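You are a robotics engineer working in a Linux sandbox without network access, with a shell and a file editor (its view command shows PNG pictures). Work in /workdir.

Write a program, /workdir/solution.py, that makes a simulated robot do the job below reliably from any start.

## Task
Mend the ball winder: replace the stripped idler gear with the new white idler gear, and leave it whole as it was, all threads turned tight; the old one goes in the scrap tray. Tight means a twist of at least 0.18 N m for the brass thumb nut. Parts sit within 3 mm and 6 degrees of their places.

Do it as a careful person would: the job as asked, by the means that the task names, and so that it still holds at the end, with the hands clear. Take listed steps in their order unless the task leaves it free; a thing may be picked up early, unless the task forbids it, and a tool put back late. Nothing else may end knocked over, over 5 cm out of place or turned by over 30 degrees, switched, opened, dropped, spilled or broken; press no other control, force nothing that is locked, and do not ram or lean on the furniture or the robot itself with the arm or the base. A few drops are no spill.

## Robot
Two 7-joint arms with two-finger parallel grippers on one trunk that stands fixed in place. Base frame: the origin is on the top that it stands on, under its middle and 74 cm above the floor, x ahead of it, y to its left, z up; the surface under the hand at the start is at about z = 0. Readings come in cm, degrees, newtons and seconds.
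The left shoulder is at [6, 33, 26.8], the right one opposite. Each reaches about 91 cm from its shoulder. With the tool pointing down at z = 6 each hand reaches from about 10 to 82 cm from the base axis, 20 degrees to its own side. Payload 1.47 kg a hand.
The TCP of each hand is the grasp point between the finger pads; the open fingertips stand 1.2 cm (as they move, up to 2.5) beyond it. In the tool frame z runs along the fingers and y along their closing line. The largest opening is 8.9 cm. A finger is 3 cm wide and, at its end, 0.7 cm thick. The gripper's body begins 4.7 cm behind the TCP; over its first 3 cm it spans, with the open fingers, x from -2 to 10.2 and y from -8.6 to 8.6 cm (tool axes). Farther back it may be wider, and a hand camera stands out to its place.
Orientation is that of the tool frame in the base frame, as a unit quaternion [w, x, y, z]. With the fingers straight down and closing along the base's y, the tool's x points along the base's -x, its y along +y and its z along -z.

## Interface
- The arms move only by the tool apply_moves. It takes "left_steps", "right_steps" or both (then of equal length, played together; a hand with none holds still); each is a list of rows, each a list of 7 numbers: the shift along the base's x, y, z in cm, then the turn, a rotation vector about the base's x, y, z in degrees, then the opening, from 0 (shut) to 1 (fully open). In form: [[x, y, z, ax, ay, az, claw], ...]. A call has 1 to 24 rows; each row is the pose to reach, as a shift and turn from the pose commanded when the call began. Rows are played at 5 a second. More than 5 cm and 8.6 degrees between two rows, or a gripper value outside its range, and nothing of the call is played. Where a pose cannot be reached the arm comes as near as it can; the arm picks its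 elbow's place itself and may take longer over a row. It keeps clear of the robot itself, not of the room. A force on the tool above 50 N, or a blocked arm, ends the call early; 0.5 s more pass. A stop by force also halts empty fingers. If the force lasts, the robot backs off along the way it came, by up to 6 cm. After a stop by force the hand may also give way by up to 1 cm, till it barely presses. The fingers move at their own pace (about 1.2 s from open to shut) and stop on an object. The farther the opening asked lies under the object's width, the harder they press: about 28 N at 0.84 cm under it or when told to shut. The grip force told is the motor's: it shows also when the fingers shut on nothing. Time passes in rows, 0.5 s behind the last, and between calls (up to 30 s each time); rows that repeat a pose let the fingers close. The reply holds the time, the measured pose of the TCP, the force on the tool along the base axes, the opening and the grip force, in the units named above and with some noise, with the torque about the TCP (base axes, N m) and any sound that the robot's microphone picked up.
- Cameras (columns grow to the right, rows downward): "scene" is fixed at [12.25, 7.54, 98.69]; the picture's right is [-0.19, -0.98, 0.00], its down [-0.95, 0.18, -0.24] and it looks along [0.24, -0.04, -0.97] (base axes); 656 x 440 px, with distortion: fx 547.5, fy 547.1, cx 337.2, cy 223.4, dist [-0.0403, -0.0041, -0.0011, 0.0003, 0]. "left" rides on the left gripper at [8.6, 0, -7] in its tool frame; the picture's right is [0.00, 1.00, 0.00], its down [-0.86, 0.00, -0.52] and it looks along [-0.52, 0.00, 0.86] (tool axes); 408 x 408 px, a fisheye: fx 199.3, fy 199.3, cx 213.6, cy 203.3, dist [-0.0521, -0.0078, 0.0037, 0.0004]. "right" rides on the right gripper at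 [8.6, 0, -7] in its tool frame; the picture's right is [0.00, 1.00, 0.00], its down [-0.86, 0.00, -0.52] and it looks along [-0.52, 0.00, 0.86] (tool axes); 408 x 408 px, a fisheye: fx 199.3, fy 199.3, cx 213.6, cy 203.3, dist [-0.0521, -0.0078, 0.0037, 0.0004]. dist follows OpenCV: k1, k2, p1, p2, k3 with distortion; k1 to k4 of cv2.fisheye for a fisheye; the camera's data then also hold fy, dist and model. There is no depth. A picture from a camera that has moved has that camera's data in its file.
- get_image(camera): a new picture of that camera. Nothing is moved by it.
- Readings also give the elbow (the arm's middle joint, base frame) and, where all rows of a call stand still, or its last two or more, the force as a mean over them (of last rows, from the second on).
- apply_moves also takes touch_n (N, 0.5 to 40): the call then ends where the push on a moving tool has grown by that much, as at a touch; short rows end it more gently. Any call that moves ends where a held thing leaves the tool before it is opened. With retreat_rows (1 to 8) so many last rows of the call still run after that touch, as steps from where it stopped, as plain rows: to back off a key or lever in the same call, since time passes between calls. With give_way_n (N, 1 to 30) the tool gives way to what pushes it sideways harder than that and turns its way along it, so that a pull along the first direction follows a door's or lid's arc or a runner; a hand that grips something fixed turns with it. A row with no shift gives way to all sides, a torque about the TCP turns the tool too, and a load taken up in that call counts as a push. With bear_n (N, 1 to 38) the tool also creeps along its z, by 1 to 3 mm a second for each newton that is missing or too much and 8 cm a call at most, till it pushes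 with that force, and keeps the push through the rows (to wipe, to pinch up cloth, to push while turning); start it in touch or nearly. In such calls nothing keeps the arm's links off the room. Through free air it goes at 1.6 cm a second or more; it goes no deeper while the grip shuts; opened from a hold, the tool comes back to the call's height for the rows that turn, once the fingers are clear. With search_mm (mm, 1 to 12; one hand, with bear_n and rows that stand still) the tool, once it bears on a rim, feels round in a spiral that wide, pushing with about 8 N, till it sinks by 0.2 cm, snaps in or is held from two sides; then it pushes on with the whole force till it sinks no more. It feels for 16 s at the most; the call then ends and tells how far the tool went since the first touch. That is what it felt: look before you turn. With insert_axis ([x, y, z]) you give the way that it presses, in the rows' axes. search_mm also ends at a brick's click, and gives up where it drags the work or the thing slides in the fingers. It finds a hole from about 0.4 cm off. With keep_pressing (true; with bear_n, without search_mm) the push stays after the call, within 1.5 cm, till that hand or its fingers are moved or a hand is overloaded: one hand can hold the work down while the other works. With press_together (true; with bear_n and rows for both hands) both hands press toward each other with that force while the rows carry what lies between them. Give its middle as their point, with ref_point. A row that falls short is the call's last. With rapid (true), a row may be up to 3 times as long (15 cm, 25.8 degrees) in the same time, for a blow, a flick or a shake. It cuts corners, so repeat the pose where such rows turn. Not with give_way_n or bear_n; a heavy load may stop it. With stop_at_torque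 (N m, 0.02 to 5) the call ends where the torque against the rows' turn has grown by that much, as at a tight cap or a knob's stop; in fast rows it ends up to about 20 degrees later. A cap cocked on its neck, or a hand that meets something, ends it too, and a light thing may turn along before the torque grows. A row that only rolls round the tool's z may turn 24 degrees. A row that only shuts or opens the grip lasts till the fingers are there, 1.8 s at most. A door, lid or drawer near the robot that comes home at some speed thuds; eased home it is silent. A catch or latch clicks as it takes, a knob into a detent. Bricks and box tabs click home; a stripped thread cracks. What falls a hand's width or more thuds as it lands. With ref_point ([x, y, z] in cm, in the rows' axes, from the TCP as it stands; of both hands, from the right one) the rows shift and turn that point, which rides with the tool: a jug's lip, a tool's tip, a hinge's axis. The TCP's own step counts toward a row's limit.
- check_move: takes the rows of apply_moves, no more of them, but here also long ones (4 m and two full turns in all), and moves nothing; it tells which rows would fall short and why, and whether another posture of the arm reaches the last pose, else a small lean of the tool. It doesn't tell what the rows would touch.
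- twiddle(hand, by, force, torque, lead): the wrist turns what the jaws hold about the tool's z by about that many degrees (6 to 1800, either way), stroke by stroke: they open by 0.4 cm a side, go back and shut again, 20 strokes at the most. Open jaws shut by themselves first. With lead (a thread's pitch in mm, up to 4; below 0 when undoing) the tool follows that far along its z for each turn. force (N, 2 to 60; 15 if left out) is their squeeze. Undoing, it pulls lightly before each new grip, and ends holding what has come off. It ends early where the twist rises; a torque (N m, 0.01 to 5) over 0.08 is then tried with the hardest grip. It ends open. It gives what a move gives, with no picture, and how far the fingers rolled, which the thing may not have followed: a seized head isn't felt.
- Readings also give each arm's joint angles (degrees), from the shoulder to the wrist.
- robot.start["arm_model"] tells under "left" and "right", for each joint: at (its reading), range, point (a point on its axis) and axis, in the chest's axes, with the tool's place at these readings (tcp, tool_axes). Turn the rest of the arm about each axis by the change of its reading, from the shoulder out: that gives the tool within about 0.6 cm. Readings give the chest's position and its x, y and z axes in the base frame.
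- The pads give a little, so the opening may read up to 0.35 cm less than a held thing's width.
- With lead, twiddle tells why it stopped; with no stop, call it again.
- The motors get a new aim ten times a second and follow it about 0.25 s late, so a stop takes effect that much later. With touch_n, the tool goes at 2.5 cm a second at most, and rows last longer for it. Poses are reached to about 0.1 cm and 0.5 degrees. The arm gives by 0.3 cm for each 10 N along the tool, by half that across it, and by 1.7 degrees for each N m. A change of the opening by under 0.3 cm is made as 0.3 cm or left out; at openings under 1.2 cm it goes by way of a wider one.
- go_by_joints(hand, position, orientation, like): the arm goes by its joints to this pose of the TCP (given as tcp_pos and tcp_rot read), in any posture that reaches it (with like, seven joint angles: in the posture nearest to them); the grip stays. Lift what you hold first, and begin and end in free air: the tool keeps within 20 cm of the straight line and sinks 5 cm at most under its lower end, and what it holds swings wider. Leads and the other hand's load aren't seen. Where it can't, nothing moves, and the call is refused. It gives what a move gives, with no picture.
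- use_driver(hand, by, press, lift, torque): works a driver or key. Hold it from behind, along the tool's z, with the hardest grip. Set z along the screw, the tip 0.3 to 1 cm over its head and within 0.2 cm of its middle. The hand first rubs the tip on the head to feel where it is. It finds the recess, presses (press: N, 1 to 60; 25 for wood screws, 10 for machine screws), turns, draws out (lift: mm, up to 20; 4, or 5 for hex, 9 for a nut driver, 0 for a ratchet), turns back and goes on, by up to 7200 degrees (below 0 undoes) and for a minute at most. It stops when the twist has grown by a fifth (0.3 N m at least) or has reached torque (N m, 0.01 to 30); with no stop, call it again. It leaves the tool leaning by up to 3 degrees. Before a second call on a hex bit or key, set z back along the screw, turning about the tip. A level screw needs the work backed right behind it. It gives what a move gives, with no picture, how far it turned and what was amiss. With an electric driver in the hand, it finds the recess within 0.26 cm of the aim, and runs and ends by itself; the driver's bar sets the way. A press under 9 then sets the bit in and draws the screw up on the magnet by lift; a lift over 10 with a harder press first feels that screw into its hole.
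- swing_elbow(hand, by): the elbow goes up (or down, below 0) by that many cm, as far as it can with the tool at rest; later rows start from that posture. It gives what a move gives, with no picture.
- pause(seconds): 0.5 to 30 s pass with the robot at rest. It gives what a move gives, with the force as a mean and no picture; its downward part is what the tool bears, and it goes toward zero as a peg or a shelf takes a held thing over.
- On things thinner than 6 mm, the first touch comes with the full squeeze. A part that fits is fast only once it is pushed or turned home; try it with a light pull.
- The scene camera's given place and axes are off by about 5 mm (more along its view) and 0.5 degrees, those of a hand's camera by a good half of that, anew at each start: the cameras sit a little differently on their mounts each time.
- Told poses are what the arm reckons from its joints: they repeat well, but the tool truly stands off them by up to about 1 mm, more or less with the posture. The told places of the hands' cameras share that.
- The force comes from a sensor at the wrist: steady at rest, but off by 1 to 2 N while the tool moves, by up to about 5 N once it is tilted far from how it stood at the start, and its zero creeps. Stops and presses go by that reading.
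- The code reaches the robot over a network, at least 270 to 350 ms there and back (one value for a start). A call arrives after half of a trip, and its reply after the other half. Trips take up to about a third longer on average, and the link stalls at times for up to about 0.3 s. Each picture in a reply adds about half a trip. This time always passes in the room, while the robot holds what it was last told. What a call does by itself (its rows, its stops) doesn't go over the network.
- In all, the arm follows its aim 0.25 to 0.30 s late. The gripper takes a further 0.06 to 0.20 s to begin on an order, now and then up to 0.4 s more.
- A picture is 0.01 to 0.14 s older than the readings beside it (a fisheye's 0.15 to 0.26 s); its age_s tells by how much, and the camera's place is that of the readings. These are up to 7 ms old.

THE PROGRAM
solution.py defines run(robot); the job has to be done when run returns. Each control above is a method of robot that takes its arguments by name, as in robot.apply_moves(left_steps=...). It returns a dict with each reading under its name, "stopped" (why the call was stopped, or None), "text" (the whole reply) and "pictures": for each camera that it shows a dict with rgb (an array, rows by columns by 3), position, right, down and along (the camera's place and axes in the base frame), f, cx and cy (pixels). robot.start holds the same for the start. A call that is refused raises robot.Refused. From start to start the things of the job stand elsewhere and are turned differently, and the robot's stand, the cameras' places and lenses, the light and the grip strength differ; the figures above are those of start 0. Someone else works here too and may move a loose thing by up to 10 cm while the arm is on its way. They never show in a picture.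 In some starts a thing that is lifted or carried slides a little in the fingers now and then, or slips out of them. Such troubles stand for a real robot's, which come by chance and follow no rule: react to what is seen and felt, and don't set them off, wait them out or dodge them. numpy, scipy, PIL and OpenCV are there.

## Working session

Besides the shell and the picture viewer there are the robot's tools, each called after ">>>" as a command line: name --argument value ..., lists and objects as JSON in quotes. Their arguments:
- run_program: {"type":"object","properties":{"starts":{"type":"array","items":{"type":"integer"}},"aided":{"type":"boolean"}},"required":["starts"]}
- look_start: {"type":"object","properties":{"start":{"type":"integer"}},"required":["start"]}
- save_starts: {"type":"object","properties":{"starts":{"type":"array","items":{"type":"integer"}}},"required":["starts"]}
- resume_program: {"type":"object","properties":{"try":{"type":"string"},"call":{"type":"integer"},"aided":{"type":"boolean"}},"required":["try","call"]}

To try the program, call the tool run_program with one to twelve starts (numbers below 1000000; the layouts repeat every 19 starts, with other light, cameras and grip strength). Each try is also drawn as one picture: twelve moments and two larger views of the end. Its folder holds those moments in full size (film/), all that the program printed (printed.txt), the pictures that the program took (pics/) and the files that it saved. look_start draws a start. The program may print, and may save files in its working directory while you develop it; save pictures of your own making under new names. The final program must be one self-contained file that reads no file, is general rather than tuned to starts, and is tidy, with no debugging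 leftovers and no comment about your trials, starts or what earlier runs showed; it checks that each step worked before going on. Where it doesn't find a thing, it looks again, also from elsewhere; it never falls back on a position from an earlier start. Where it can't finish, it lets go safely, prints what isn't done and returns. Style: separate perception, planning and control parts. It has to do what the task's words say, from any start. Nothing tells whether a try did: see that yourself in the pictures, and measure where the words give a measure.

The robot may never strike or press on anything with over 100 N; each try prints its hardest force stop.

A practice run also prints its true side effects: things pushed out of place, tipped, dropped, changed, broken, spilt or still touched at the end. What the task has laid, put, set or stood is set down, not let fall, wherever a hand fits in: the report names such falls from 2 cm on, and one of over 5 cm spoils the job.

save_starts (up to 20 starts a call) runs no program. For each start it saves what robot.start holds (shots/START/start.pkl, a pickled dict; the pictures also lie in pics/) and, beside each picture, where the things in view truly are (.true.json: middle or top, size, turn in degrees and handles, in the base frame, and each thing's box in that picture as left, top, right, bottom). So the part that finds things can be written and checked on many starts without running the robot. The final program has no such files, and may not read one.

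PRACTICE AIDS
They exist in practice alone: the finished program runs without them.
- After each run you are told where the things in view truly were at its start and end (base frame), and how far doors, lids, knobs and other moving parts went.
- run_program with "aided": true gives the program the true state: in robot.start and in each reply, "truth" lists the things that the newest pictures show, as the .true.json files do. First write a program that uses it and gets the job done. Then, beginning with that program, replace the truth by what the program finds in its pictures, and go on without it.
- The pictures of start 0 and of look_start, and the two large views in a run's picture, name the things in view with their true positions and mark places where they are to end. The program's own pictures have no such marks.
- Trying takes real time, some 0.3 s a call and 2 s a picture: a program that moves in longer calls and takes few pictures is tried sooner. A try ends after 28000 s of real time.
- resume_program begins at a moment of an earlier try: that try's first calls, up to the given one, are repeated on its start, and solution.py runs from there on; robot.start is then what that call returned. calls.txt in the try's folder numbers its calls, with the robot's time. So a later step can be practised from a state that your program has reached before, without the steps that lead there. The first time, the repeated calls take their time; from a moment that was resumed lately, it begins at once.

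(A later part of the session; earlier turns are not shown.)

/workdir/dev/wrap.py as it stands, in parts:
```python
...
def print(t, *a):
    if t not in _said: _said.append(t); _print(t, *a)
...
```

```bash
cd /workdir && cat src/68_fitter.py src/70_job.py
```

```text
# ----------------------------------------------------------------------------
# Control: working on the winder
# ----------------------------------------------------------------------------

STROKE = 11 * ROLL_PER_ROW
THREAD_PITCH = 0.1
LEAD_PER_STROKE = THREAD_PITCH * STROKE / 360
TIGHT_TORQUE = 0.27


class Fitter(Hand):
    """A hand that takes the winder's parts off and puts them on."""

    def pick(self, part):
        """Takes a part, from its seat or from wherever it is."""
        grasp = self.planner.grasp(part)
        grasp = self.reach_from_above(part, grasp) if grasp else self.reach_aslant(part)
        if part.seated and part.solids is NUT:
            self.unscrew(part, grasp)
        else:
            self.close_on(part, grasp)
            if grasp.plain and not part.seated:
                self.scene.confirm(part, self.look())
        self.take_hold(part, grasp)
        self.lift_out()

    def fit(self):
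        """Puts the held part on its seat, makes it fast, and looks whether it is home."""
        part = self.held
        self.thread_on()
        if part.solids is NUT:
            self.screw_home()
        else:
            if part.perch:
                self.snap_home()
            self.bear(1, 4)
            self.leave_seated()
            self.release()
        self.inspect(part)

    def leave_seated(self):
        self.held.seated, self.held = True, None
        self.scene.put_winder(self.scene.base.pose)

    def inspect(self, part):
        for turn in (0, -math.copysign(90, self.arm.wrist)):
            if turn:
                self.travel(self.planner.lookout(part.pose.p, self.arm.pose.facing + turn, self.arm.pose.p[2]))
            view = self.look()
            if self.scene.follow_winder(view, part) and self.scene.sits_home(part, view):
                return
        if part.solids is not NUT:
            part.seated, part.lost = False, True
        raise Setback(f"the {part.name} is not home")

    def seating(self):
        """The tool's pose that holds the part on its seat; for a nut, with the wrist wound up for a stroke."""
        arm, part = self.arm, self.held
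        seat = self.scene.seat_of(part)
        if part.solids is NUT:
            swing = self.planner.bearing(seat.p) - self.planner.bearing(arm.pose.p)
            facing = arm.pose.facing + swing + STROKE / 2 - arm.wrist
            seat = seat.upright(facing - (seat @ self.grip.inverse()).facing)
        return seat @ self.grip.inverse()

    def rests_on_perch(self):
        part = self.held
        return part.pose.p[2] - self.scene.seat_of(part).p[2] < part.perch + 0.3

    def thread_on(self):
        """Lowers the held part over its pins till it rests at its perch."""
        part = self.held
        for _ in range(3):
            self.travel(self.seating().raised(part.entry))
            for near in (False, True):
                if near:
                    self.feel_to(self.seating().raised(part.entry), pace=0.5)
                view = self.look()
                self.check_grip(view)
                if not self.scene.follow_winder(view) and not near:
                    self.survey()
                    self.travel(self.seating().raised(part.entry))
                self.move(self.seating().level_with(self.arm.pose.p[2]))
            self.feel_to(self.seating().raised(-0.6), pace=0.16)
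            self.bear(5, 6 if self.rests_on_perch() else 16, give_way_n=1)
            if not self.rests_on_perch():
                self.bear(8, 4, search_mm=4)
            if self.rests_on_perch():
                return
            self.feel_to(self.seating().raised(part.entry), force=10)
        self.park()
        raise Setback(f"the {part.name} does not go onto its place")

    def snap_home(self):
        for force in (20, 26):
            self.bear(force, 10, give_way_n=2)
            if self.arm.heard("snap"):
                return
            self.bear(1, 8)
            if not self.feel_to(self.arm.pose.raised(0.6), pace=0.06):
                return
        raise Setback(f"the {self.held.name} does not snap home")

    def wind_wrist(self, angle):
        self.arm.screw(angle - self.arm.wrist)

    def unscrew(self, nut, grasp):
        """Turns the nut between the open fingers off its stud, stroke by stroke, till a light pull lifts it."""
        arm = self.arm
        for stroke in range(13):
            self.wind_wrist(-STROKE / 2)
            height = nut.hold + min(stroke * LEAD_PER_STROKE, nut.perch)
            self.move(Pose(nut.pose.p + height * UP, downward(arm.pose.facing)))
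            self.close_on(nut, grasp)
            if not arm.screw(STROKE, LEAD_PER_STROKE):
                raise Setback(f"the {nut.name} cannot be turned")
            top = arm.pose
            if stroke >= 6:
                if self.feel_to(top.raised(0.7), pace=0.1, force=4):
                    nut.pose = nut.pose.level_with(arm.pose.p[2] - nut.hold)
                    return
                self.move(top)
            arm.set_opening(nut.width + 1.1)
        raise Setback(f"the {nut.name} does not come off its stud")

    def screw_home(self):
        """Runs the nut that rests on its stud down, stroke by stroke, and tightens it."""
        arm, nut = self.arm, self.held
        self.leave_seated()
        top = at_height(arm.pose.p, nut.pose.p[2] + nut.perch + nut.hold)
        for stroke in range(1, 8):
            self.close_on(nut, self.grasp)
            running = arm.screw(-STROKE, -LEAD_PER_STROKE, stop_at_torque=0.1)
            arm.set_opening(nut.width + 1.1)
            if not running and stroke < 5:
                raise Setback(f"the {nut.name} binds before it is down")
            self.wind_wrist(STROKE / 2)
            self.move(Pose(top - stroke * LEAD_PER_STROKE * UP, downward(arm.pose.facing)))
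            if not running:
                break
        for _ in range(2):
            arm.twiddle(by=540, force=20, torque=TIGHT_TORQUE, lead=10 * THREAD_PITCH)
            if "rose to the torque" in arm.reply["text"]:
                return self.release()
        raise Setback(f"the {nut.name} does not get tight")


# ----------------------------------------------------------------------------
# Control: the job
# ----------------------------------------------------------------------------

ATTEMPTS = 12


class Repair:
    """The steps of the job in their order; each can be taken up again from whatever state a setback left."""

    def __init__(self, robot):
        self.robot = robot
        self.scene = Scene()
        self.hands = [Fitter(Arm(robot, side), self.scene) for side in ("right", "left")]
        self.wide_views = [hand.arm.view(Pose(), robot.start["pictures"][hand.arm.side]) for hand in self.hands]

    def steps(self):
        scene = self.scene
        return [
            ("finding the winder", self.find_winder),
            ("measuring the winder", self.measure_winder),
            *((f"finding the {thing.name}", self.find, thing) for thing in (scene.new_gear, scene.tray)),
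            *((f"taking off the {part.name}", self.take_off, part)
              for part in (scene.cone, scene.crank, *scene.nuts, scene.cover)),
            ("scrapping the stripped gear", self.scrap, scene.old_gear),
            *((f"fitting the {part.name}", self.fit, part)
              for part in (scene.new_gear, scene.cover, *scene.nuts, scene.crank, scene.cone)),
            ("checking the scrap tray", self.check_tray),
        ]

    def run(self):
        steps = self.steps()
        while steps and self.attempt(*steps[0]):
            steps.pop(0)
        for hand in self.hands:
            self.attempt("clearing the hands", self.clear, hand)
        print("Not done: " + "; ".join(step[0] for step in steps) if steps else "The winder is mended.")

    def attempt(self, name, action, *things):
        for _ in range(ATTEMPTS):
            try:
                for hand in self.hands:
                    hand.get_free()
                action(*things)
                return True
            except (Setback, self.robot.Refused) as trouble:
                print(f"While {name}: {trouble}")
        return False

    # Sharing the work between the hands

    def hand_for(self, point):
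        """Of the hands that cover a point, the one nearer to the winder; if none does, the one nearer to it."""
        able = [hand for hand in self.hands if hand.planner.covers(point)]
        aim = self.scene.base.pose.p if able else point
        return min(able or self.hands, key=lambda hand: hand.planner.distance(aim))

    def make_way(self, hand):
        """The other hand puts down what it holds and steps aside."""
        for other in self.hands:
            if other is not hand:
                if other.held:
                    other.park(hand)
                other.rest()

    def use(self, hand):
        self.make_way(hand)
        if not hand.oriented:
            hand.survey()
        return hand

    def hand_at(self, thing):
        return self.use(self.hand_for(thing.pose.p))

    # Finding

    def find_winder(self):
        """Finds the winder in the first pictures, or else from other places high over the board."""
        places = [(hand, y) for hand in self.hands for y in (hand.arm.shoulder[1], hand.arm.shoulder[1] / 2)]
        while not self.scene.find_winder(self.wide_views):
            if not places:
                raise Setback("the winder is nowhere to be seen")
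            hand, y = places.pop(0)
            hand.travel(Pose([36, y, 34], downward(math.copysign(90, y))))
            self.wide_views.append(hand.look())

    def measure_winder(self):
        scene, hand = self.scene, self.hand_for(self.scene.base.pose.p)
        self.make_way(hand)
        views = hand.survey()
        scene.measure_board(self.wide_views)
        for view in (*views, *self.wide_views):
            scene.judge_light(view)
        scene.measure_crank(views)

    def find(self, thing):
        """Finds a thing that stands on the board, and measures it from close by."""
        scene = self.scene
        if not thing.pose:
            any(scene.search(thing, view, scene.base.pose.p, 50, enough=0.5) for view in self.wide_views)
        for spot in scene.search_spots(thing):
            if self.use(self.hand_for(spot)).find_standing(thing, spot):
                return
        raise Setback(f"the {thing.name} is nowhere to be seen")

    def recover(self, wanted):
        """Finds the parts that have slipped or been knocked over; only the wanted one has to turn up."""
        for part in sorted(self.scene.parts, key=lambda part: part is not wanted):
            if part.lost:
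                spots = self.scene.search_spots(part)[:None if part is wanted else 1]
                found = any(self.use(self.hand_for(spot)).find_fallen(part, spot) for spot in spots)
                if part is wanted and not found:
                    raise Setback(f"the {part.name} is nowhere to be seen")
                part.lost = False

    # Taking apart and putting together

    def grab(self, part):
        """Gets the part into either hand, in any grip, and returns that hand."""
        for hand in self.hands:
            if hand.held is part:
                return self.use(hand)
            if hand.held:
                hand.park()
        self.recover(part)
        hand = self.hand_at(part)
        hand.pick(part)
        return hand

    def take(self, part, taker):
        """Gets the part into that hand in the plain grip, standing it up or handing it over on the way."""
        for _ in range(ATTEMPTS):
            hand = self.grab(part)
            if hand is taker and hand.grasp.plain:
                return
            hand.park(taker)
        raise Setback(f"the {part.name} cannot be taken the right way up")

    def take_off(self, part):
        """Leaves the part standing on a free spot of the board."""
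        if part.seated:
            self.make_room(part)
        if not any(self.grab(part).park(self.hand_for(self.scene.base.pose.p)) for _ in range(ATTEMPTS)):
            raise Setback(f"the {part.name} does not stay standing")

    def make_room(self, part):
        obstacle = self.hand_for(self.scene.base.pose.p).planner.obstacle(part)
        if obstacle:
            self.take_off(obstacle)

    def scrap(self, gear):
        """Stands the gear in the tray, unless it has been seen there."""
        scene = self.scene
        for _ in range(ATTEMPTS):
            if scene.tray.lost:
                self.find(scene.tray)
            if gear.lost:
                self.recover(gear)
            if scene.in_tray(gear) and not any(hand.held for hand in self.hands):
                return
            if gear.seated:
                self.make_room(gear)
            hand = self.hand_for(scene.tray.pose.p)
            self.take(gear, hand)
            hand.set_down(lambda: hand.planner.scrapping(gear, hand.grip), holder=scene.tray)
            scene.measure_tray(hand.look())
        raise Setback(f"the {gear.name} does not stay in the tray")

    def check_tray(self):
        scene = self.scene
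        hand = self.hand_at(scene.tray)
        scene.measure_tray(hand.look_at(scene.tray.pose.p, hand.arm.pose.facing, LOOK_HEIGHT))
        self.scrap(scene.old_gear)

    def fit(self, part):
        self.make_room(part)
        hand = self.hand_for(self.scene.base.pose.p)
        self.take(part, hand)
        hand.fit()

    def clear(self, hand):
        if hand.held:
            hand.park()
        hand.rise(CLEAR_HEIGHT)
        hand.rest()


def run(robot):
    Repair(robot).run()
```

```bash
cd /workdir && python3 - <<'E'
from PIL import Image
d='/workdir/runs/026_start43/'
ims=[Image.open(d+'pics/%d_left.png'%i).convert('RGB').resize((612,612)) for i in (473,478,481,483)]
W=Image.new('RGB',(612*2,612*2))
for i,im in enumerate(ims): W.paste(im,((i%2)*612,(i//2)*612))
W.save('/workdir/tmp/v43.png')
E
grep -n -E "^ *47[0-9]|^ *48[0-2]" runs/026_start43/calls.txt | cut -c1-220; awk '/== fitting the cone/{p=1} p' runs/026_start43/log.txt | grep -v settle | cut -c1-200 | head -40
```

```text
470:470 945.1 s get_image
471:471 960.4 s apply_moves
472:472 960.9 s check_move
473:473 962.9 s apply_moves
474:474 966.0 s apply_moves
475:475 967.0 s apply_moves
476:476 971.9 s apply_moves
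477:477 973.4 s apply_moves
478:478 975.2 s apply_moves
479:479 976.9 s apply_moves
480:480 978.4 s apply_moves
481:481 981.0 s apply_moves
482:482 982.6 s apply_moves
== fitting the cone
#420 l t=836 1 [0.   0.   0.56 0.   0.   0.   0.57]  p=[35.05 16.49 12.78] f=0.5 tl=0.6 F=[ 0.2 -0.4 -0.1] T=0.00 o=5.12 j7=20 
#421 l t=839 12 [  0.45 -22.48   0.09   0.09  -0.63 -89.76   0.57]  p=[35.53 -6.   12.97] f=-89.4 tl=0.2 F=[ 0.7 -0.4  0.1] T=0.00 o=5.12 j7=-28 
#422 l t=840 1 [-0.03  0.01 -0.4  -0.    0.16  0.05  0.57]  p=[35.41 -5.93 12.5 ] f=-89.2 tl=0.2 F=[-0.2 -0.6 -0.2] T=0.01 o=5.12 j7=-28 
#423 picture
   confirm cone -> False [35.5  -5.99  0.9 ]  e=0.20/205 cpu=0.1
   search cone -> False [35.5  -5.99  0.9 ]  e=0.28/205 cpu=0.3
!! SETBACK the cone is not where it stood
== fitting the cone
  > find_fallen left ['cone', '']
#424 l t=843 4 [0.   0.   6.   0.   0.   0.   0.57]  p=[35.45 -5.9  18.52] f=-89.2 tl=0.3 F=[ 0.  -0.3 -0.3] T=0.00 o=5.12 j7=-32 
#425 l t=846 11 [  0.05  -0.09  -0.02   0.24   0.14 -83.7    1.  ]  p=[35.48 -5.97 18.46] f=-173.1 tl=0.2 F=[ 0.1 -0.5 -0.4] T=-0.01 o=8.88 j7=-115 
#426 picture
#427 l t=851 16 [  0.02  -0.02   0.04  -0.12  -0.25 120.23   1.  ]  p=[35.56 -6.03 18.53] f=-52.6 tl=0.3 F=[ 0.1 -0.3 -0.4] T=0.00 o=8.88 j7=4 
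#428 picture
#429 l t=855 15 [ -0.06   0.04  -0.03   0.27  -0.15 119.68   1.  ]  p=[35.49 -5.98 18.5 ] f=66.9 tl=0.3 F=[ 0.  -0.2  0. ] T=0.00 o=8.88 j7=122 
#430 picture
   patches cone -> [array([31.9 , -7.19,  3.  ]), array([28.3 , -8.39,  4.8 ]), array([54.7 ,  1.21,  7.8 ]), array([30.7 ,  2.41,  0.  ])] [35.5  -5.99  0.9 ]  e=0.28/205 cpu=1.5
#431 l t=859 3 [-3.59 -1.21 -6.15  0.02 -0.26 -4.1   1.  ]  p=[31.85 -7.26 12.35] f=62.9 tl=0.5 F=[-0.3 -0.4 -0.4] T=0.01 o=8.88 j7=125 
#432 picture
#433 l t=863 16 [   0.05    0.07    0.     -0.35    0.51 -120.13    1.  ]  p=[31.88 -7.12 12.34] f=-57.4 tl=0.2 F=[-0.1 -0.2 -0.4] T=0.01 o=8.88 j7=8 
#434 picture
#435 l t=868 15 [   0.02   -0.07    0.01   -0.14    0.14 -119.81    1.  ]  p=[31.93 -7.21 12.36] f=-177.2 tl=0.3 F=[-0.1 -0.1  0.1] T=0.00 o=8.88 j7=-103 
#436 picture
   locate cone -> True [25.59 -9.45  4.13]  e=0.71/646 cpu=11.3
  > reach_aslant left ['cone']
#437 l t=884 15 [ -6.34  -2.24  -0.36  -0.37  -0.08 112.03   1.  ]  p=[25.6  -9.48 12.02] f=-65.3 tl=0.2 F=[-0.3 -0.8  0. ] T=-0.02 o=8.88 j7=8 
#438 check_move every row is in reach
#439 l t=888 12 [  4.97   1.8   -4.56   0.04  -0.25 -95.21   0.52]  p=[30.57 -7.66  7.42] f=-160.2 tl=0.1 F=[ 0.2 -0.4  0. ] T=0.00 o=4.56 j7=-80 
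#440 l t=889 1 [-0.   -0.02 -1.01  0.02 -0.11 -0.28  0.52]  p=[30.56 -7.69  6.43] f=-160.5 tl=0.1 F=[ 0.1 -0.3  0.1] T=0.00 o=4.56 j7=-79 
#441 l t=892 14 [ 0.01  0.01 -2.02  0.02 -0.11  0.08  0.52] {'touch_n': 4.0} p=[30.57 -7.63  4.36] f=-160.5 tl=0.3 F=[-0.1 -0.4  0.1] T=-0.01 o=4.56 j7=-76 
#442 l t=894 2 [0. 0. 0. 0. 0. 0. 0.]  p=[30.56 -7.64  4.39] f=-160.7 tl=0.4 F=[-0.3 -0.5  0.5] T=-0.02 o=3.48 j7=-76 
#443 l t=896 4 [0. 0. 1. 0. 0. 0. 0.] {'touch_n': 14} p=[30.57 -7.63  5.41] f=-160.5 tl=0.5 F=[ 0.  -0.4 -0.6] T=0.00 o=3.48 j7=-77 
  > park left ['']
#444 l t=897 1 [0.   0.   0.55 0.   0.   0.   0.  ]  p=[30.53 -7.63  5.9 ] f=-160.5 tl=0.4 F=[-0.2 -0.1 -0.4] T=-0.02 o=3.48 j7=-78 
#445 l t=900 12 [-4.92 -1.82  6.1  -0.19  0.43 95.34  0.  ]  p=[25.65 -9.49 12.07] f=-65.3 tl=0.1 F=[ 0.  -0.5 -0.4] T=-0.01 o=3.48 j7=8 
#446 check_move every row is in reach
#447 l t=902 2 [-0.05  0.19 -4.02  8.99  4.25  0.01  0.  ]  p=[25.63 -9.36  8.03] f=-65.0 tl=9.8 F=[ 0.2 -0.7 -0.5] T=0.00 o=3.48 j7=13 
#448 picture
   pose_in_hand cone -> moved [-0.01  0.02 -0.01] [0. 0. 0.] [ 27.86 -14.     6.88]  e=0.62/169 cpu=0.1
```

View /workdir/tmp/v43.png

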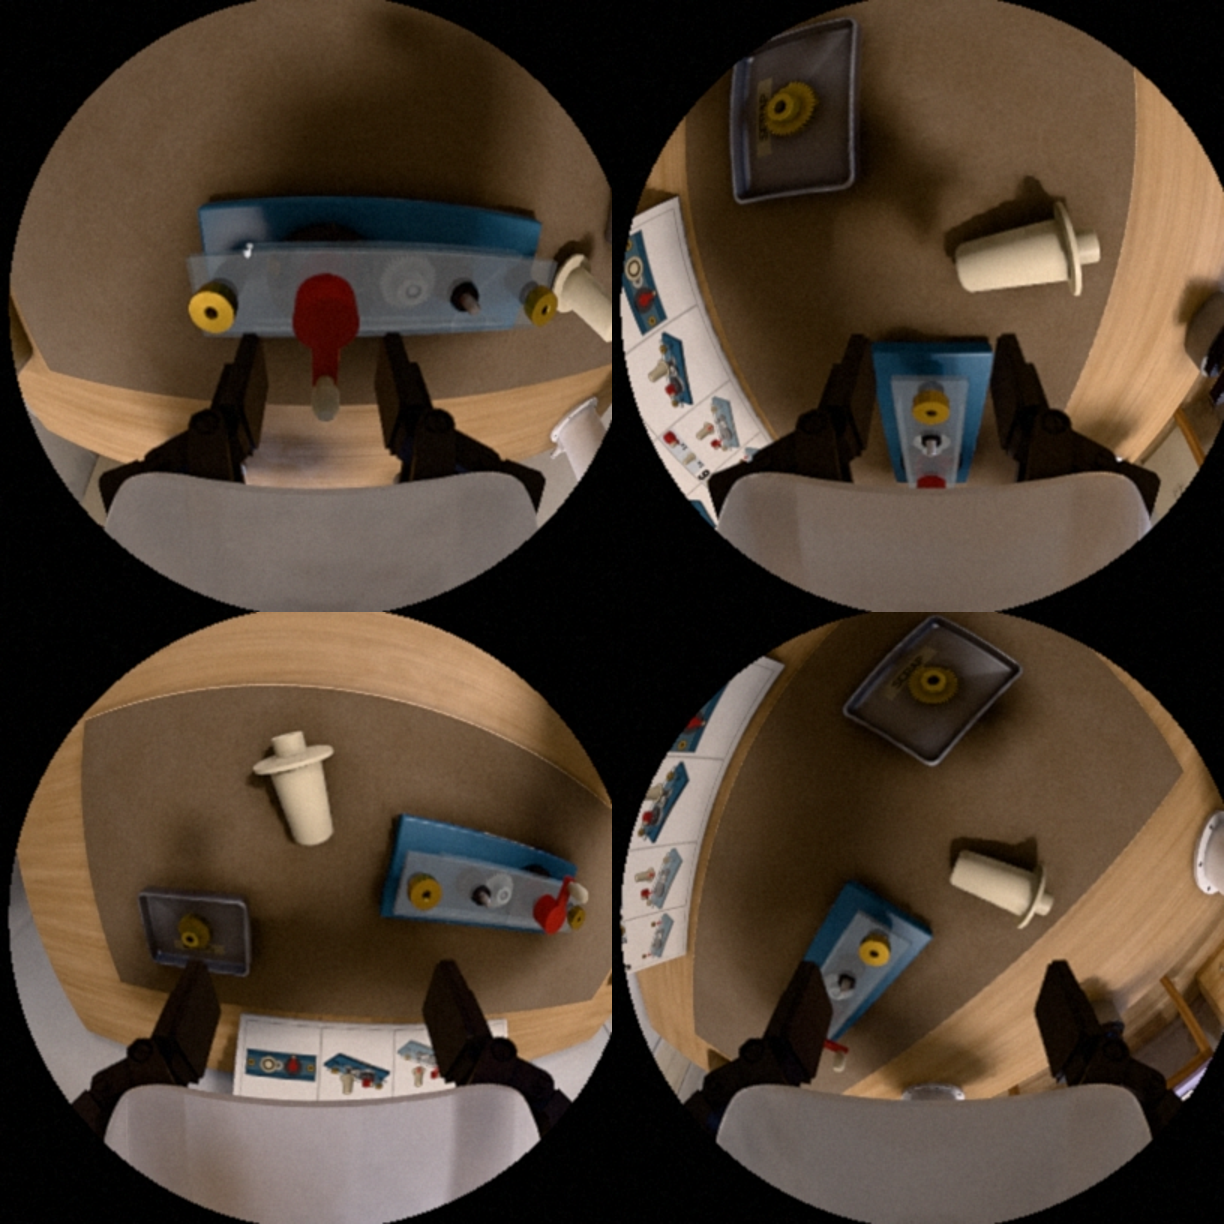

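```bash
cd /workdir && sed -n 417,424p runs/026_start43/calls.txt; cat dev/build.sh; cat > solution.py <<'E'
import numpy as np
def run(robot):
    r = robot.start
    print(r["left_tcp_pos"])
    r = robot.apply_moves(left_steps=[[0, 0, 2.5, 0, 0, 0, 0.57], [0, 0, 5, 0, 0, 0, 0.57]])
    robot.get_image(camera="left")
    r = robot.apply_moves(left_steps=[[0.45 * s, -22.48 * s, 0, 0, 0, -89.76 * s, 0.57] for s in np.arange(1, 13) / 12])
    print(r["left_tcp_pos"], r["text"][-200:])
    robot.get_image(camera="left")
    r = robot.apply_moves(left_steps=[[0, 0, -s, 0, 0, 0, 0.57] for s in (1, 2, 3, 4, 5)])
    print(r["left_tcp_pos"], r["text"][-200:])
    robot.get_image(camera="left")
E
```

```text
417 831.9 s apply_moves
418 833.6 s apply_moves
419 833.9 s get_image
420 836.1 s apply_moves
421 839.4 s apply_moves
422 840.4 s apply_moves
423 840.8 s get_image
424 843.0 s apply_moves
#!/bin/bash
cd /workdir
if [ "$1" = final ]; then cat src/*.py > solution.py; else cat src/*.py dev/wrap.py "$@" > solution.py; fi
python3 -m py_compile solution.py && wc -l solution.py
```

>>> resume_program --try "026_start43" --call 420

```text
start 43: the program ran to its end; ended at 844 s after 6 calls; force stops 0; side effects: none; picture: runs/027_start43/film.png
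truly, at the start (base frame, cm): drive gear middle [35.5, 16.2, 4.2], turned -90.0 degrees; cone pinion middle [35.5, 7.8, 4.2], turned -90.0 degrees; white idler gear middle [45.3, 9.0, 2.0], turned -95.0 degrees; gear cover middle [35.5, 12.0, 4.6], turned -90.0 degrees; brass thumb nut middle [35.5, 22.2, 6.2], turned -90.0 degrees; brass thumb nut middle [35.5, 1.8, 6.2], turned -90.0 degrees; winder crank middle [34.1, 16.2, 8.1], turned -90.0 degrees; winding cone middle [35.5, 7.8, 10.1], turned -90.0 degrees; stripped idler gear middle [35.5, 11.0, 3.7], turned -90.0 degrees; scrap tray top [44.5, -18.0, 1.3], turned -90.0 degrees; ball winder base middle [35.5, 12.0, 4.0], turned -90.0 degrees; brown project board middle [38.5, 12.0, 0.5], turned -90.0 degrees; scrap tray middle [44.5, -18.0, 1.9], turned -90.0 degrees; winder leaflet middle [68.0, 7.1, 13.3], turned -90.0 degrees
truly, at the end (base frame, cm): drive gear middle [35.4, 16.3, 4.2], turned -90.0 degrees; cone pinion middle [35.5, 7.9, 4.2], turned -90.0 degrees; white idler gear middle [35.4, 11.1, 3.7], turned -93.0 degrees; gear cover middle [35.5, 12.1, 4.6], turned -89.0 degrees; brass thumb nut middle [35.5, 1.9, 6.2], turned 72.0 degrees; winder crank middle [34.0, 16.3, 8.1], turned -90.0 degrees; winding cone middle [29.6, -8.1, 3.3], turned -67.0 degrees; stripped idler gear middle [44.5, -17.9, 2.4], turned -90.0 degrees; scrap tray top [44.5, -18.0, 1.3], turned -90.0 degrees; scrap tray middle [44.5, -18.0, 1.9], turned -90.0 degrees; ball winder base middle [35.5, 12.1, 4.0], turned -90.0 degrees; brown project board middle [38.5, 12.1, 0.5], turned -90.0 degrees; winder leaflet middle [68.0, 7.1, 13.3], turned -90.0 degrees
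[35.05, 16.51, 12.76]
[35.48, -6.0, 17.74] .1]
right_elbow: [-3.5, -28.7, 54.71]
left joints allow a turn about the tool's z of: [180.0, -210.0]
chest position: [-0.0, 0.0, 26.79]
chest axes: [[1.0, 0.0, 0.0], [0.0, 1.0, 0.0], [0.0, 0.0, 1.0]]
[35.42, -5.97, 12.82] .1]
right_elbow: [-3.5, -28.7, 54.71]
left joints allow a turn about the tool's z of: [180.0, -210.0]
chest position: [-0.0, 0.0, 26.79]
chest axes: [[1.0, 0.0, 0.0], [0.0, 1.0, 0.0], [0.0, 0.0, 1.0]]
```

```bash
cd /workdir && cp tmp/solution_026.py solution.py && ls runs/027_start43/pics && python3 - <<'E'
from PIL import Image
import glob
fs=sorted(glob.glob('/workdir/runs/027_start43/pics/*_left.png'))[-3:]
W=Image.new('RGB',(408*3,408))
for i,f in enumerate(fs): W.paste(Image.open(f).convert('RGB'),(i*408,0))
W.save('/workdir/tmp/v43.png')
E
```

```text
477_left.json
477_left.png
480_left.json
480_left.png
482_left.json
482_left.png
```

View /workdir/tmp/v43.png

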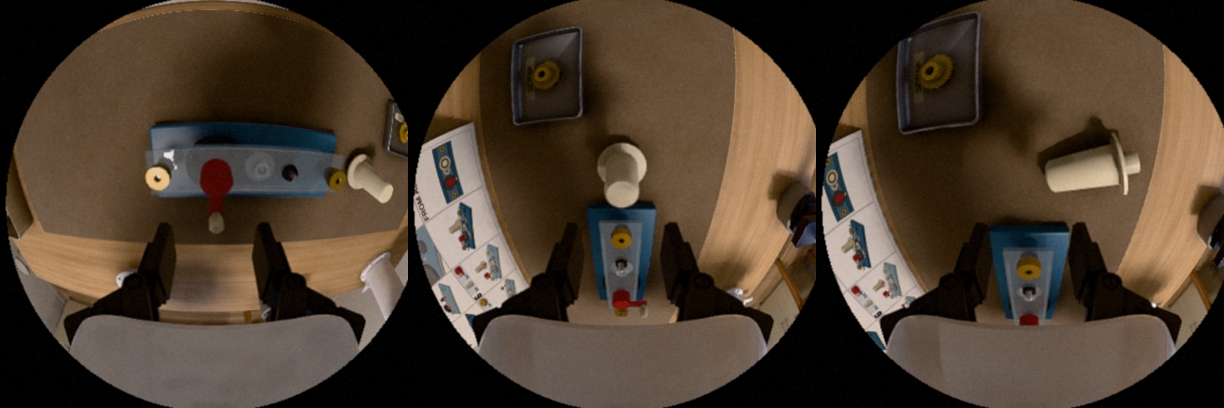

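```bash
cd /workdir && for s in $(seq 40 51); do grep -h "twiddle" runs/026_start$s/log.txt | sed -E 's/.*p=(\[[^]]*\]).*(fingers rolled.*)/\1 \2/' | cut -c1-200 | sed "s/^/$s /"; done; awk 'length>120' src/*.py | head; cat src/20_view.py src/25_fit.py src/30_find.py
```

```text
40 [35.59 22.13  8.08] fingers rolled: 381.0 | strokes: 4 | stopped: the twist at the wrist rose to the torque asked for
40 [35.71  1.73  8.11] fingers rolled: 347.0 | strokes: 4 | stopped: the twist at the wrist rose to the torque asked for
41 [ 35.48 -12.76   8.02] fingers rolled: 354.0 | strokes: 4 | stopped: the twist at the wrist rose to the torque asked for
41 [ 35.31 -33.12   8.02] fingers rolled: 367.0 | strokes: 4 | stopped: the twist at the wrist rose to the torque asked for
42 [ 35.61 -17.72   8.04] fingers rolled: 368.0 | strokes: 5 | stopped: the twist at the wrist rose to the torque asked for
42 [ 35.6  -38.23   8.05] fingers rolled: 349.0 | strokes: 4 | stopped: the twist at the wrist rose to the torque asked for
43 [35.41 22.24  8.09] fingers rolled: 356.0 | strokes: 4 | stopped: the twist at the wrist rose to the torque asked for
43 [35.5   1.86  7.97] fingers rolled: 362.0 | strokes: 4 | stopped: the twist at the wrist rose to the torque asked for
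44 [35.23 22.2   8.01] fingers rolled: 356.0 | strokes: 4 | stopped: the twist at the wrist rose to the torque asked for
44 [35.45  1.83  8.02] fingers rolled: 342.0 | strokes: 4 | stopped: the twist at the wrist rose to the torque asked for
45 [35.44 22.12  8.03] fingers rolled: 349.0 | strokes: 4 | stopped: the twist at the wrist rose to the torque asked for
45 [35.47  1.7   8.05] fingers rolled: 336.0 | strokes: 4 | stopped: the twist at the wrist rose to the torque asked for
46 [35.45 22.1   8.03] fingers rolled: 383.0 | strokes: 4 | stopped: the twist at the wrist rose to the torque asked for
46 [35.42  1.73  7.97] fingers rolled: 357.0 | strokes: 4 | stopped: the twist at the wrist rose to the torque asked for
47 [ 30.35 -22.7    8.03] fingers rolled: 377.0 | strokes: 4 | stopped: the twist at the wrist rose to the torque asked for
47 [ 30.3  -43.07   8.04] fingers rolled: 352.0 | strokes: 4 | stopped: the twist at the wrist rose to the torque asked for
48 [ 31.16 -22.74   8.05] fingers rolled: 335.0 | strokes: 5 | stopped: the twist at the wrist rose to the torque asked for
48 [ 31.15 -43.22   8.03] fingers rolled: 349.0 | strokes: 4 | stopped: the twist at the wrist rose to the torque asked for
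49 [35.49 22.26  8.05] fingers rolled: 357.0 | strokes: 4 | stopped: the twist at the wrist rose to the torque asked for
49 [35.6   1.85  8.06] fingers rolled: 338.0 | strokes: 4 | stopped: the twist at the wrist rose to the torque asked for
50 [ 35.68 -17.68   8.04] fingers rolled: 354.0 | strokes: 4 | stopped: the twist at the wrist rose to the torque asked for
50 [ 35.53 -38.06   8.03] fingers rolled: 335.0 | strokes: 4 | stopped: the twist at the wrist rose to the torque asked for
51 [ 35.36 -12.69   8.04] fingers rolled: 355.0 | strokes: 4 | stopped: the twist at the wrist rose to the torque asked for
51 [ 35.25 -33.06   8.01] fingers rolled: 336.0 | strokes: 4 | stopped: the twist at the wrist rose to the torque asked for
# ----------------------------------------------------------------------------
# Perception: pictures and edge fitting
# ----------------------------------------------------------------------------

EDGE_STRENGTH = 10.0
THROUGH_GLASS = 0.72
MOUNT_SPREAD = np.array([0.3, 0.3, 0.4, 0.4, 0.4, 0.4])


class View:
    """One picture of a hand camera, with the hand that hides part of it."""

    def __init__(self, picture, hand, mount):
        self.told = Pose(picture["position"], np.c_[picture["right"], picture["down"], picture["along"]])
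        self.mount = mount
        self.hand = hand
        self.focal = np.array([picture["f"], picture["fy"]])
        self.centre = np.array([picture["cx"], picture["cy"]])
        self.distortion = np.array(picture["dist"], float)
        self.image = cv2.GaussianBlur(picture["rgb"].astype(np.float32), (0, 0), 0.7)
        self.board_colour = np.array([105.0, 85.0, 60.0])
        light = cv2.GaussianBlur(self.image.mean(axis=2), (0, 0), 8)
        self.relief = self.image * (130 / (30 + light))[..., None]
        down, across = np.gradient(self.relief, axis=(0, 1))
        self.structure = np.stack([across * across, 2 * across * down, down * down], axis=-1).sum(axis=2)

    @property
    def camera(self):
        return self.told @ self.mount

    def project(self, points, camera=None):
        local = (camera or self.camera).inverse()(points)
        off = np.maximum(np.hypot(local[..., 0], local[..., 1]), 1e-9)
        angle = np.arctan2(off, local[..., 2])
        bent = angle * (1 + sum(k * angle ** (2 * i + 2) for i, k in enumerate(self.distortion)))
        bent = np.where(angle < 1.3, bent, angle)
        return self.centre + self.focal * local[..., :2] * (bent / off)[..., None]

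    def frames(self, pixels):
        """Which pixels lie well inside the round picture."""
        size = np.array(self.image.shape[1::-1])
        return ((np.linalg.norm(pixels - self.centre, axis=-1) < 0.475 * size[0])
                & np.all((pixels > 5) & (pixels < size - 6), axis=-1))

    def sees(self, points, bodies, clearly=False):
        """Which points lie in the picture with no body, nor the hand, in front; clearly: not even one of glass."""
        seen = self.frames(self.project(points))
        eye = self.camera.p
        for body in [*bodies, self.hand]:
            local, local_eye = body.pose.inverse()(points), body.pose.inverse()(eye)
            margin = 0.08 if body is self.hand else -0.02
            for solid in body.solids:
                if solid.opaque or clearly and solid.colour == "glass":
                    seen[seen] = ~hides(solid, local[seen], local_eye, margin)
        return seen

    def mask(self, bodies, margin=2):
        """A picture that is 1 where the bodies stand."""
        mask = np.zeros(self.image.shape[:2], np.float32)
        for body in bodies:
            for solid in body.solids:
                pixels = np.clip(self.project(body.pose(solid.corners())), -999, 999)
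                cv2.fillConvexPoly(mask, cv2.convexHull(np.round(pixels).astype(np.int32)), 1)
        return cv2.dilate(mask, np.ones((2 * margin + 1,) * 2)) if margin else mask

    def outline(self, bodies, others, spacing=0.25):
        """The edge points of the bodies that are in sight, and their tangents."""
        parts = [body.edges(self.camera.p, spacing) for body in bodies]
        points, tangents = (np.concatenate(column) for column in zip(*parts))
        seen = self.sees(points, [*bodies, *others])
        return points[seen], tangents[seen]

    def normals(self, points, tangents):
        along = unit(self.project(points + 0.02 * tangents) - self.project(points))
        return np.stack([-along[..., 1], along[..., 0]], axis=-1)

    def edge_response(self, pixels, normals):
        """From 0 to 1: how clearly the picture changes across each normal."""
        x, y = normals.T
        energy = np.sum(sample(self.structure, pixels) * np.c_[x * x, x * y, y * y], axis=-1)
        strength = np.sqrt(np.maximum(energy, 0))
        return strength / (strength + EDGE_STRENGTH)

    def find_edges(self, pixels, normals, reach):
        """The offset and the strength of the likeliest edge along each normal."""
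        offsets = np.arange(-reach - 1, reach + 1.01, 0.5)
        along = normals[:, None, ::-1] * (1, -1)
        spots = pixels[:, None] + offsets[:, None] * normals[:, None]
        profile = sum(sample(self.relief, spots + k * along) for k in (-1, 0, 1)) / 3
        slope = np.linalg.norm(profile[:, 2:] - profile[:, :-2], axis=-1)
        offsets = offsets[1:-1]
        left, middle, right = slope[:, :-2], slope[:, 1:-1], slope[:, 2:]
        peaks = middle * (middle >= left) * (middle > right)
        best = np.argmax(peaks * np.exp(-(offsets[1:-1] / reach) ** 2), axis=1)
        left, middle, right, peak = (a[np.arange(len(best)), best] for a in (left, middle, right, peaks))
        fine = 0.25 * (left - right) / np.minimum(left - 2 * middle + right, -1e-6)
        return offsets[1:-1][best] + np.clip(fine, -0.25, 0.25), peak


def sample(image, pixels):
    flat = pixels.reshape(-1, 2)
    planes = image.reshape(*image.shape[:2], -1)
    values = [map_coordinates(planes[..., k], flat.T[::-1], order=1, mode="nearest") for k in range(planes.shape[2])]
    return np.stack(values, axis=-1).reshape(pixels.shape[:-1] + image.shape[2:])


def hides(solid, points, eye, margin):
    """Whether the solid stands between each point and the eye."""
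    low, high = solid.box()
    ray = eye - points
    ray = np.where(np.abs(ray) < 1e-9, 1e-9, ray)
    a, b = (low - margin - points) / ray, (high + margin - points) / ray
    enter = np.maximum(np.minimum(a, b).max(axis=1), 0.004)
    leave = np.minimum(np.maximum(a, b).min(axis=1), 1)
    hidden = enter < leave
    steps = enter[hidden, None] + (leave - enter)[hidden, None] * np.linspace(0.02, 0.98, 16)
    hidden[hidden] = solid.holds(points[hidden, None] + steps[..., None] * ray[hidden, None], margin).any(axis=1)
    return hidden


def fit_edges(bodies, views, others, spread, axes=None, mount_spread=None, reaches=(3, 2, 1.5, 1.5)):
    """Moves the bodies as one so that their edges fall on those of the pictures.

    spread tells how far the first body may be off: three shifts and three turns, in the
    given axes. With mount_spread the place of the camera on its mount is fitted too.
    Returns the pose of the first body.
    """
    axes = np.eye(3) if axes is None else axes
    start, first_mount = bodies[0].pose, views[0].mount
    spread = np.r_[spread, np.zeros(6) if mount_spread is None else mount_spread]
    free = np.flatnonzero(spread)

    def unpack(state):
        return start.nudged(np.r_[axes @ state[:3], axes @ state[3:6]]), first_mount @ Pose().nudged(state[6:])

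    state = np.zeros(12)
    for reach in reaches:
        pose = unpack(state)[0]
        moved = moved_together(bodies, pose)
        rows, misses, weights = [], [], []
        for view in views:
            points, tangents = view.outline(moved, others)
            pixels, normals = view.project(points), view.normals(points, tangents)
            offsets, strengths = view.find_edges(pixels, normals, reach)
            columns = []
            for index in free:
                varied, varied_mount = unpack(state + 1e-3 * np.eye(12)[index])
                shifted = view.project((varied @ pose.inverse())(points), view.told @ varied_mount)
                columns.append(np.sum((shifted - pixels) * normals, axis=1) / 1e-3)
            rows.append(np.stack(columns, axis=1))
            misses.append(offsets)
            weights.append(strengths ** 2 / (strengths ** 2 + EDGE_STRENGTH ** 2))
        state[free] += robust_step(np.concatenate(rows), np.concatenate(misses), np.concatenate(weights),
                                   state[free], spread[free], reach / 3)
        for view in views:
            view.mount = unpack(state)[1]
    return unpack(state)[0]


def robust_step(rows, misses, weights, state, spread, scale):
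    """A least-squares step that plays down stray edges and keeps near the prior."""
    step = np.zeros(len(state))
    for width in scale * np.array([4, 2, 1, 1, 1]):
        trust = weights / (1 + ((misses - rows @ step) / width) ** 2) ** 2
        step = np.linalg.solve((rows.T * trust) @ rows + np.diag(spread ** -2.0),
                               rows.T @ (trust * misses) - state / spread ** 2)
    return step


def align(bodies, views, others, steps, axes=None, doubt=0.001):
    """Tries the steps (shifts and turns in the given axes) and returns the pose whose edges suit best.

    doubt is the share of its score that a pose loses for each cm, or each 10 degrees, of its step.
    """
    axes = np.eye(3) if axes is None else axes
    start = bodies[0].pose
    steps = np.array(list(itertools.product(*steps)), float)
    shifts = steps[:, :3] @ axes.T
    turns = rotation(steps[:, 3:] @ axes.T)
    score = np.zeros(len(steps))
    for view in views:
        points, tangents = view.outline(bodies, others)
        every = 1 + len(points) // 250
        points, tangents = points[::every], tangents[::every]
        moved = start.p + shifts[:, None] + (points - start.p) @ turns.transpose(0, 2, 1)
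        score += view.edge_response(view.project(moved), view.normals(points, tangents)).sum(axis=1)
    best = np.argmax(score * (1 - doubt * np.linalg.norm(steps * (1, 1, 1, 0.1, 0.1, 0.1), axis=1)))
    return Pose(start.p + shifts[best], turns[best] @ start.R)


def moved_together(bodies, pose):
    motion = pose @ bodies[0].pose.inverse()
    return [bodies[0].at(pose), *(body.at(motion @ body.pose) for body in bodies[1:])]


def edge_match(bodies, views, others):
    """The share of the edges in sight that the pictures show, and their count. Fewer are expected through glass."""
    hits, expected = [], 0.0
    for view in views:
        points, tangents = view.outline(bodies, others)
        offsets, strengths = view.find_edges(view.project(points), view.normals(points, tangents), 2.5)
        hits.extend(ramp(np.abs(offsets), 1.5, 0.8) * ramp(strengths, 3, 7))
        expected += np.where(view.sees(points, [*bodies, *others], clearly=True), 1, THROUGH_GLASS).sum()
    return (sum(hits) / expected if hits else 0.0), len(hits)


def calibrate(bodies, views, others):
    """Finds the camera's true place on its mount and the pose of the bodies from several sides."""
    points = bodies[0].pose.inverse()(np.concatenate([body.cloud()[::40] for body in bodies]))
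    seen = []
    for view in views:
        pose = align(bodies, [view], others, [span(1.4, 0.2), span(1.4, 0.2), [0], [0], [0], span(4, 2)])
        pose = align(moved_together(bodies, pose), [view], others,
                     [span(0.3, 0.1), span(0.3, 0.1), span(0.9, 0.3), [0], [0], span(1, 0.5)])
        pose = fit_edges(moved_together(bodies, pose), [view], others, [0.5, 0.5, 0.5, 0.7, 0.7, 1])
        seen.append(view.project(pose(points)))

    def unpack(state):
        return pose.nudged(np.r_[state[:2], BOARD_TOP - pose.p[2], 0, 0, 0]).upright(state[2]), Pose().nudged(state[3:])

    def misses(state):
        placed, mount = unpack(state)
        return np.concatenate([(view.project(placed(points), view.told @ mount) - pixels).ravel()
                               for view, pixels in zip(views, seen)] + [state[3:] / MOUNT_SPREAD])

    placed, mount = unpack(least_squares(misses, np.zeros(9)).x)
    for view in views:
        view.mount = mount
    return fit_edges(moved_together(bodies, placed), views, others, [0.3, 0.3, 0, 0, 0, 1], mount_spread=MOUNT_SPREAD)


# ----------------------------------------------------------------------------
# Perception: finding things by their colour
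# ----------------------------------------------------------------------------

PALE = {"white", "cream", "glass", "grey"}


def ramp(value, zero, one):
    return np.clip((value - zero) / (one - zero), 0, 1)


def likeness(view, points, colour):
    return shade(sample(view.image, view.project(points)), view.board_colour, colour)


def shade(rgb, board_colour, colour):
    """From 0 to 1: how well the pixels show the colour, judged against the brown board."""
    ratio = np.log(rgb + 8) - np.log(board_colour + 8)
    red, yellow, light = ratio[..., 0] - ratio[..., 1], ratio[..., 1] - ratio[..., 2], ratio.mean(axis=-1)
    if colour == "blue":
        return ramp(red, -0.18, -0.3) * ramp(yellow, -0.15, -0.3)
    if colour == "red":
        return ramp(red, 0.2, 0.4) * ramp(yellow, 0.6, 0.35)
    if colour == "brass":
        return ramp(yellow + 0.6 * light, 0.2, 0.45) * ramp(yellow, 0.15, 0.35) * ramp(red, 0.4, 0.25)
    return ramp(red, -0.03, -0.09) * ramp(red, -0.4, -0.28)


def coloured(body, colour):
    return Body(tuple(solid for solid in body.solids if solid.colour == colour), body.pose)


def colour_match(bodies, views, others):
    """How well the coloured solids of the bodies show in their colours."""
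    shares = []
    for body in bodies:
        hiding = [*others, *(other for other in bodies if other is not body)]
        for colour in sorted({solid.colour for solid in body.solids} - {""}):
            points = coloured(body, colour).cloud()
            points = points[::1 + len(points) // 200]
            values = np.concatenate([likeness(view, points[view.sees(points, hiding)], colour) for view in views])
            if len(values):
                shares.append(values.mean())
    return float(np.mean(shares)) if shares else 0.0


def proposals(thing, pose, yaws, views, others, radius, allowed, cell=1 / 3, count=5):
    """Poses round the given one where a patch of the thing's colour and outline stands out."""
    body, colour = thing.shape.at(pose), thing.colour
    cloud = coloured(body, colour).cloud() - body.pose.p
    half = round((np.hypot(*cloud[:, :2].T).max() + 1.5) / cell)
    ticks = span(round(radius / cell) + half, 1) * cell
    x, y = np.meshgrid(ticks, ticks, indexing="ij")
    level = np.percentile(cloud[:, 2], 25 if np.ptp(cloud[:, 2]) > 6 else 60)
    points = body.pose.p + np.c_[x.ravel(), y.ravel(), np.full(x.size, level)]
    total, weight = np.full(x.size, 0.0015), np.full(x.size, 0.01)
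    for view in views:
        seen = view.sees(points, others)
        total[seen] += likeness(view, points[seen], colour)
        weight += seen
    top_view = (total / weight).reshape(x.shape).astype(np.float32)
    responses = np.stack([cv2.filter2D(top_view, -1, footprint(cloud @ about_z(yaw).T, half, cell)) for yaw in yaws])
    responses[:, np.hypot(x, y) > radius] = -1
    responses[:, ~allowed(points).reshape(x.shape)] = -1
    found = []
    while len(found) < count and responses.max() > 0.12:
        turn, i, j = np.unravel_index(np.argmax(responses), responses.shape)
        found.append(Pose(body.pose.p + (ticks[i], ticks[j], 0), about_z(yaws[turn]) @ body.pose.R))
        alike = np.abs(wrap(np.array(yaws) - yaws[turn])) < 50
        responses[alike[:, None, None] & (np.hypot(x - ticks[i], y - ticks[j]) < 0.5 * half * cell)] = -1
    return found


def footprint(cloud, half, cell):
    """A filter that weighs the inside of an outline against a band round it."""
    inside = np.zeros((2 * half + 1, 2 * half + 1), np.uint8)
    inside[tuple(np.round(cloud[:, :2] / cell).astype(int).T + half)] = 1
    inside = cv2.morphologyEx(inside, cv2.MORPH_CLOSE, np.ones((3, 3), np.uint8))
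    band = cv2.dilate(inside, np.ones((3, 3), np.uint8), iterations=3) - inside
    return (inside / inside.sum() - 0.7 * band / band.sum()).astype(np.float32)
```

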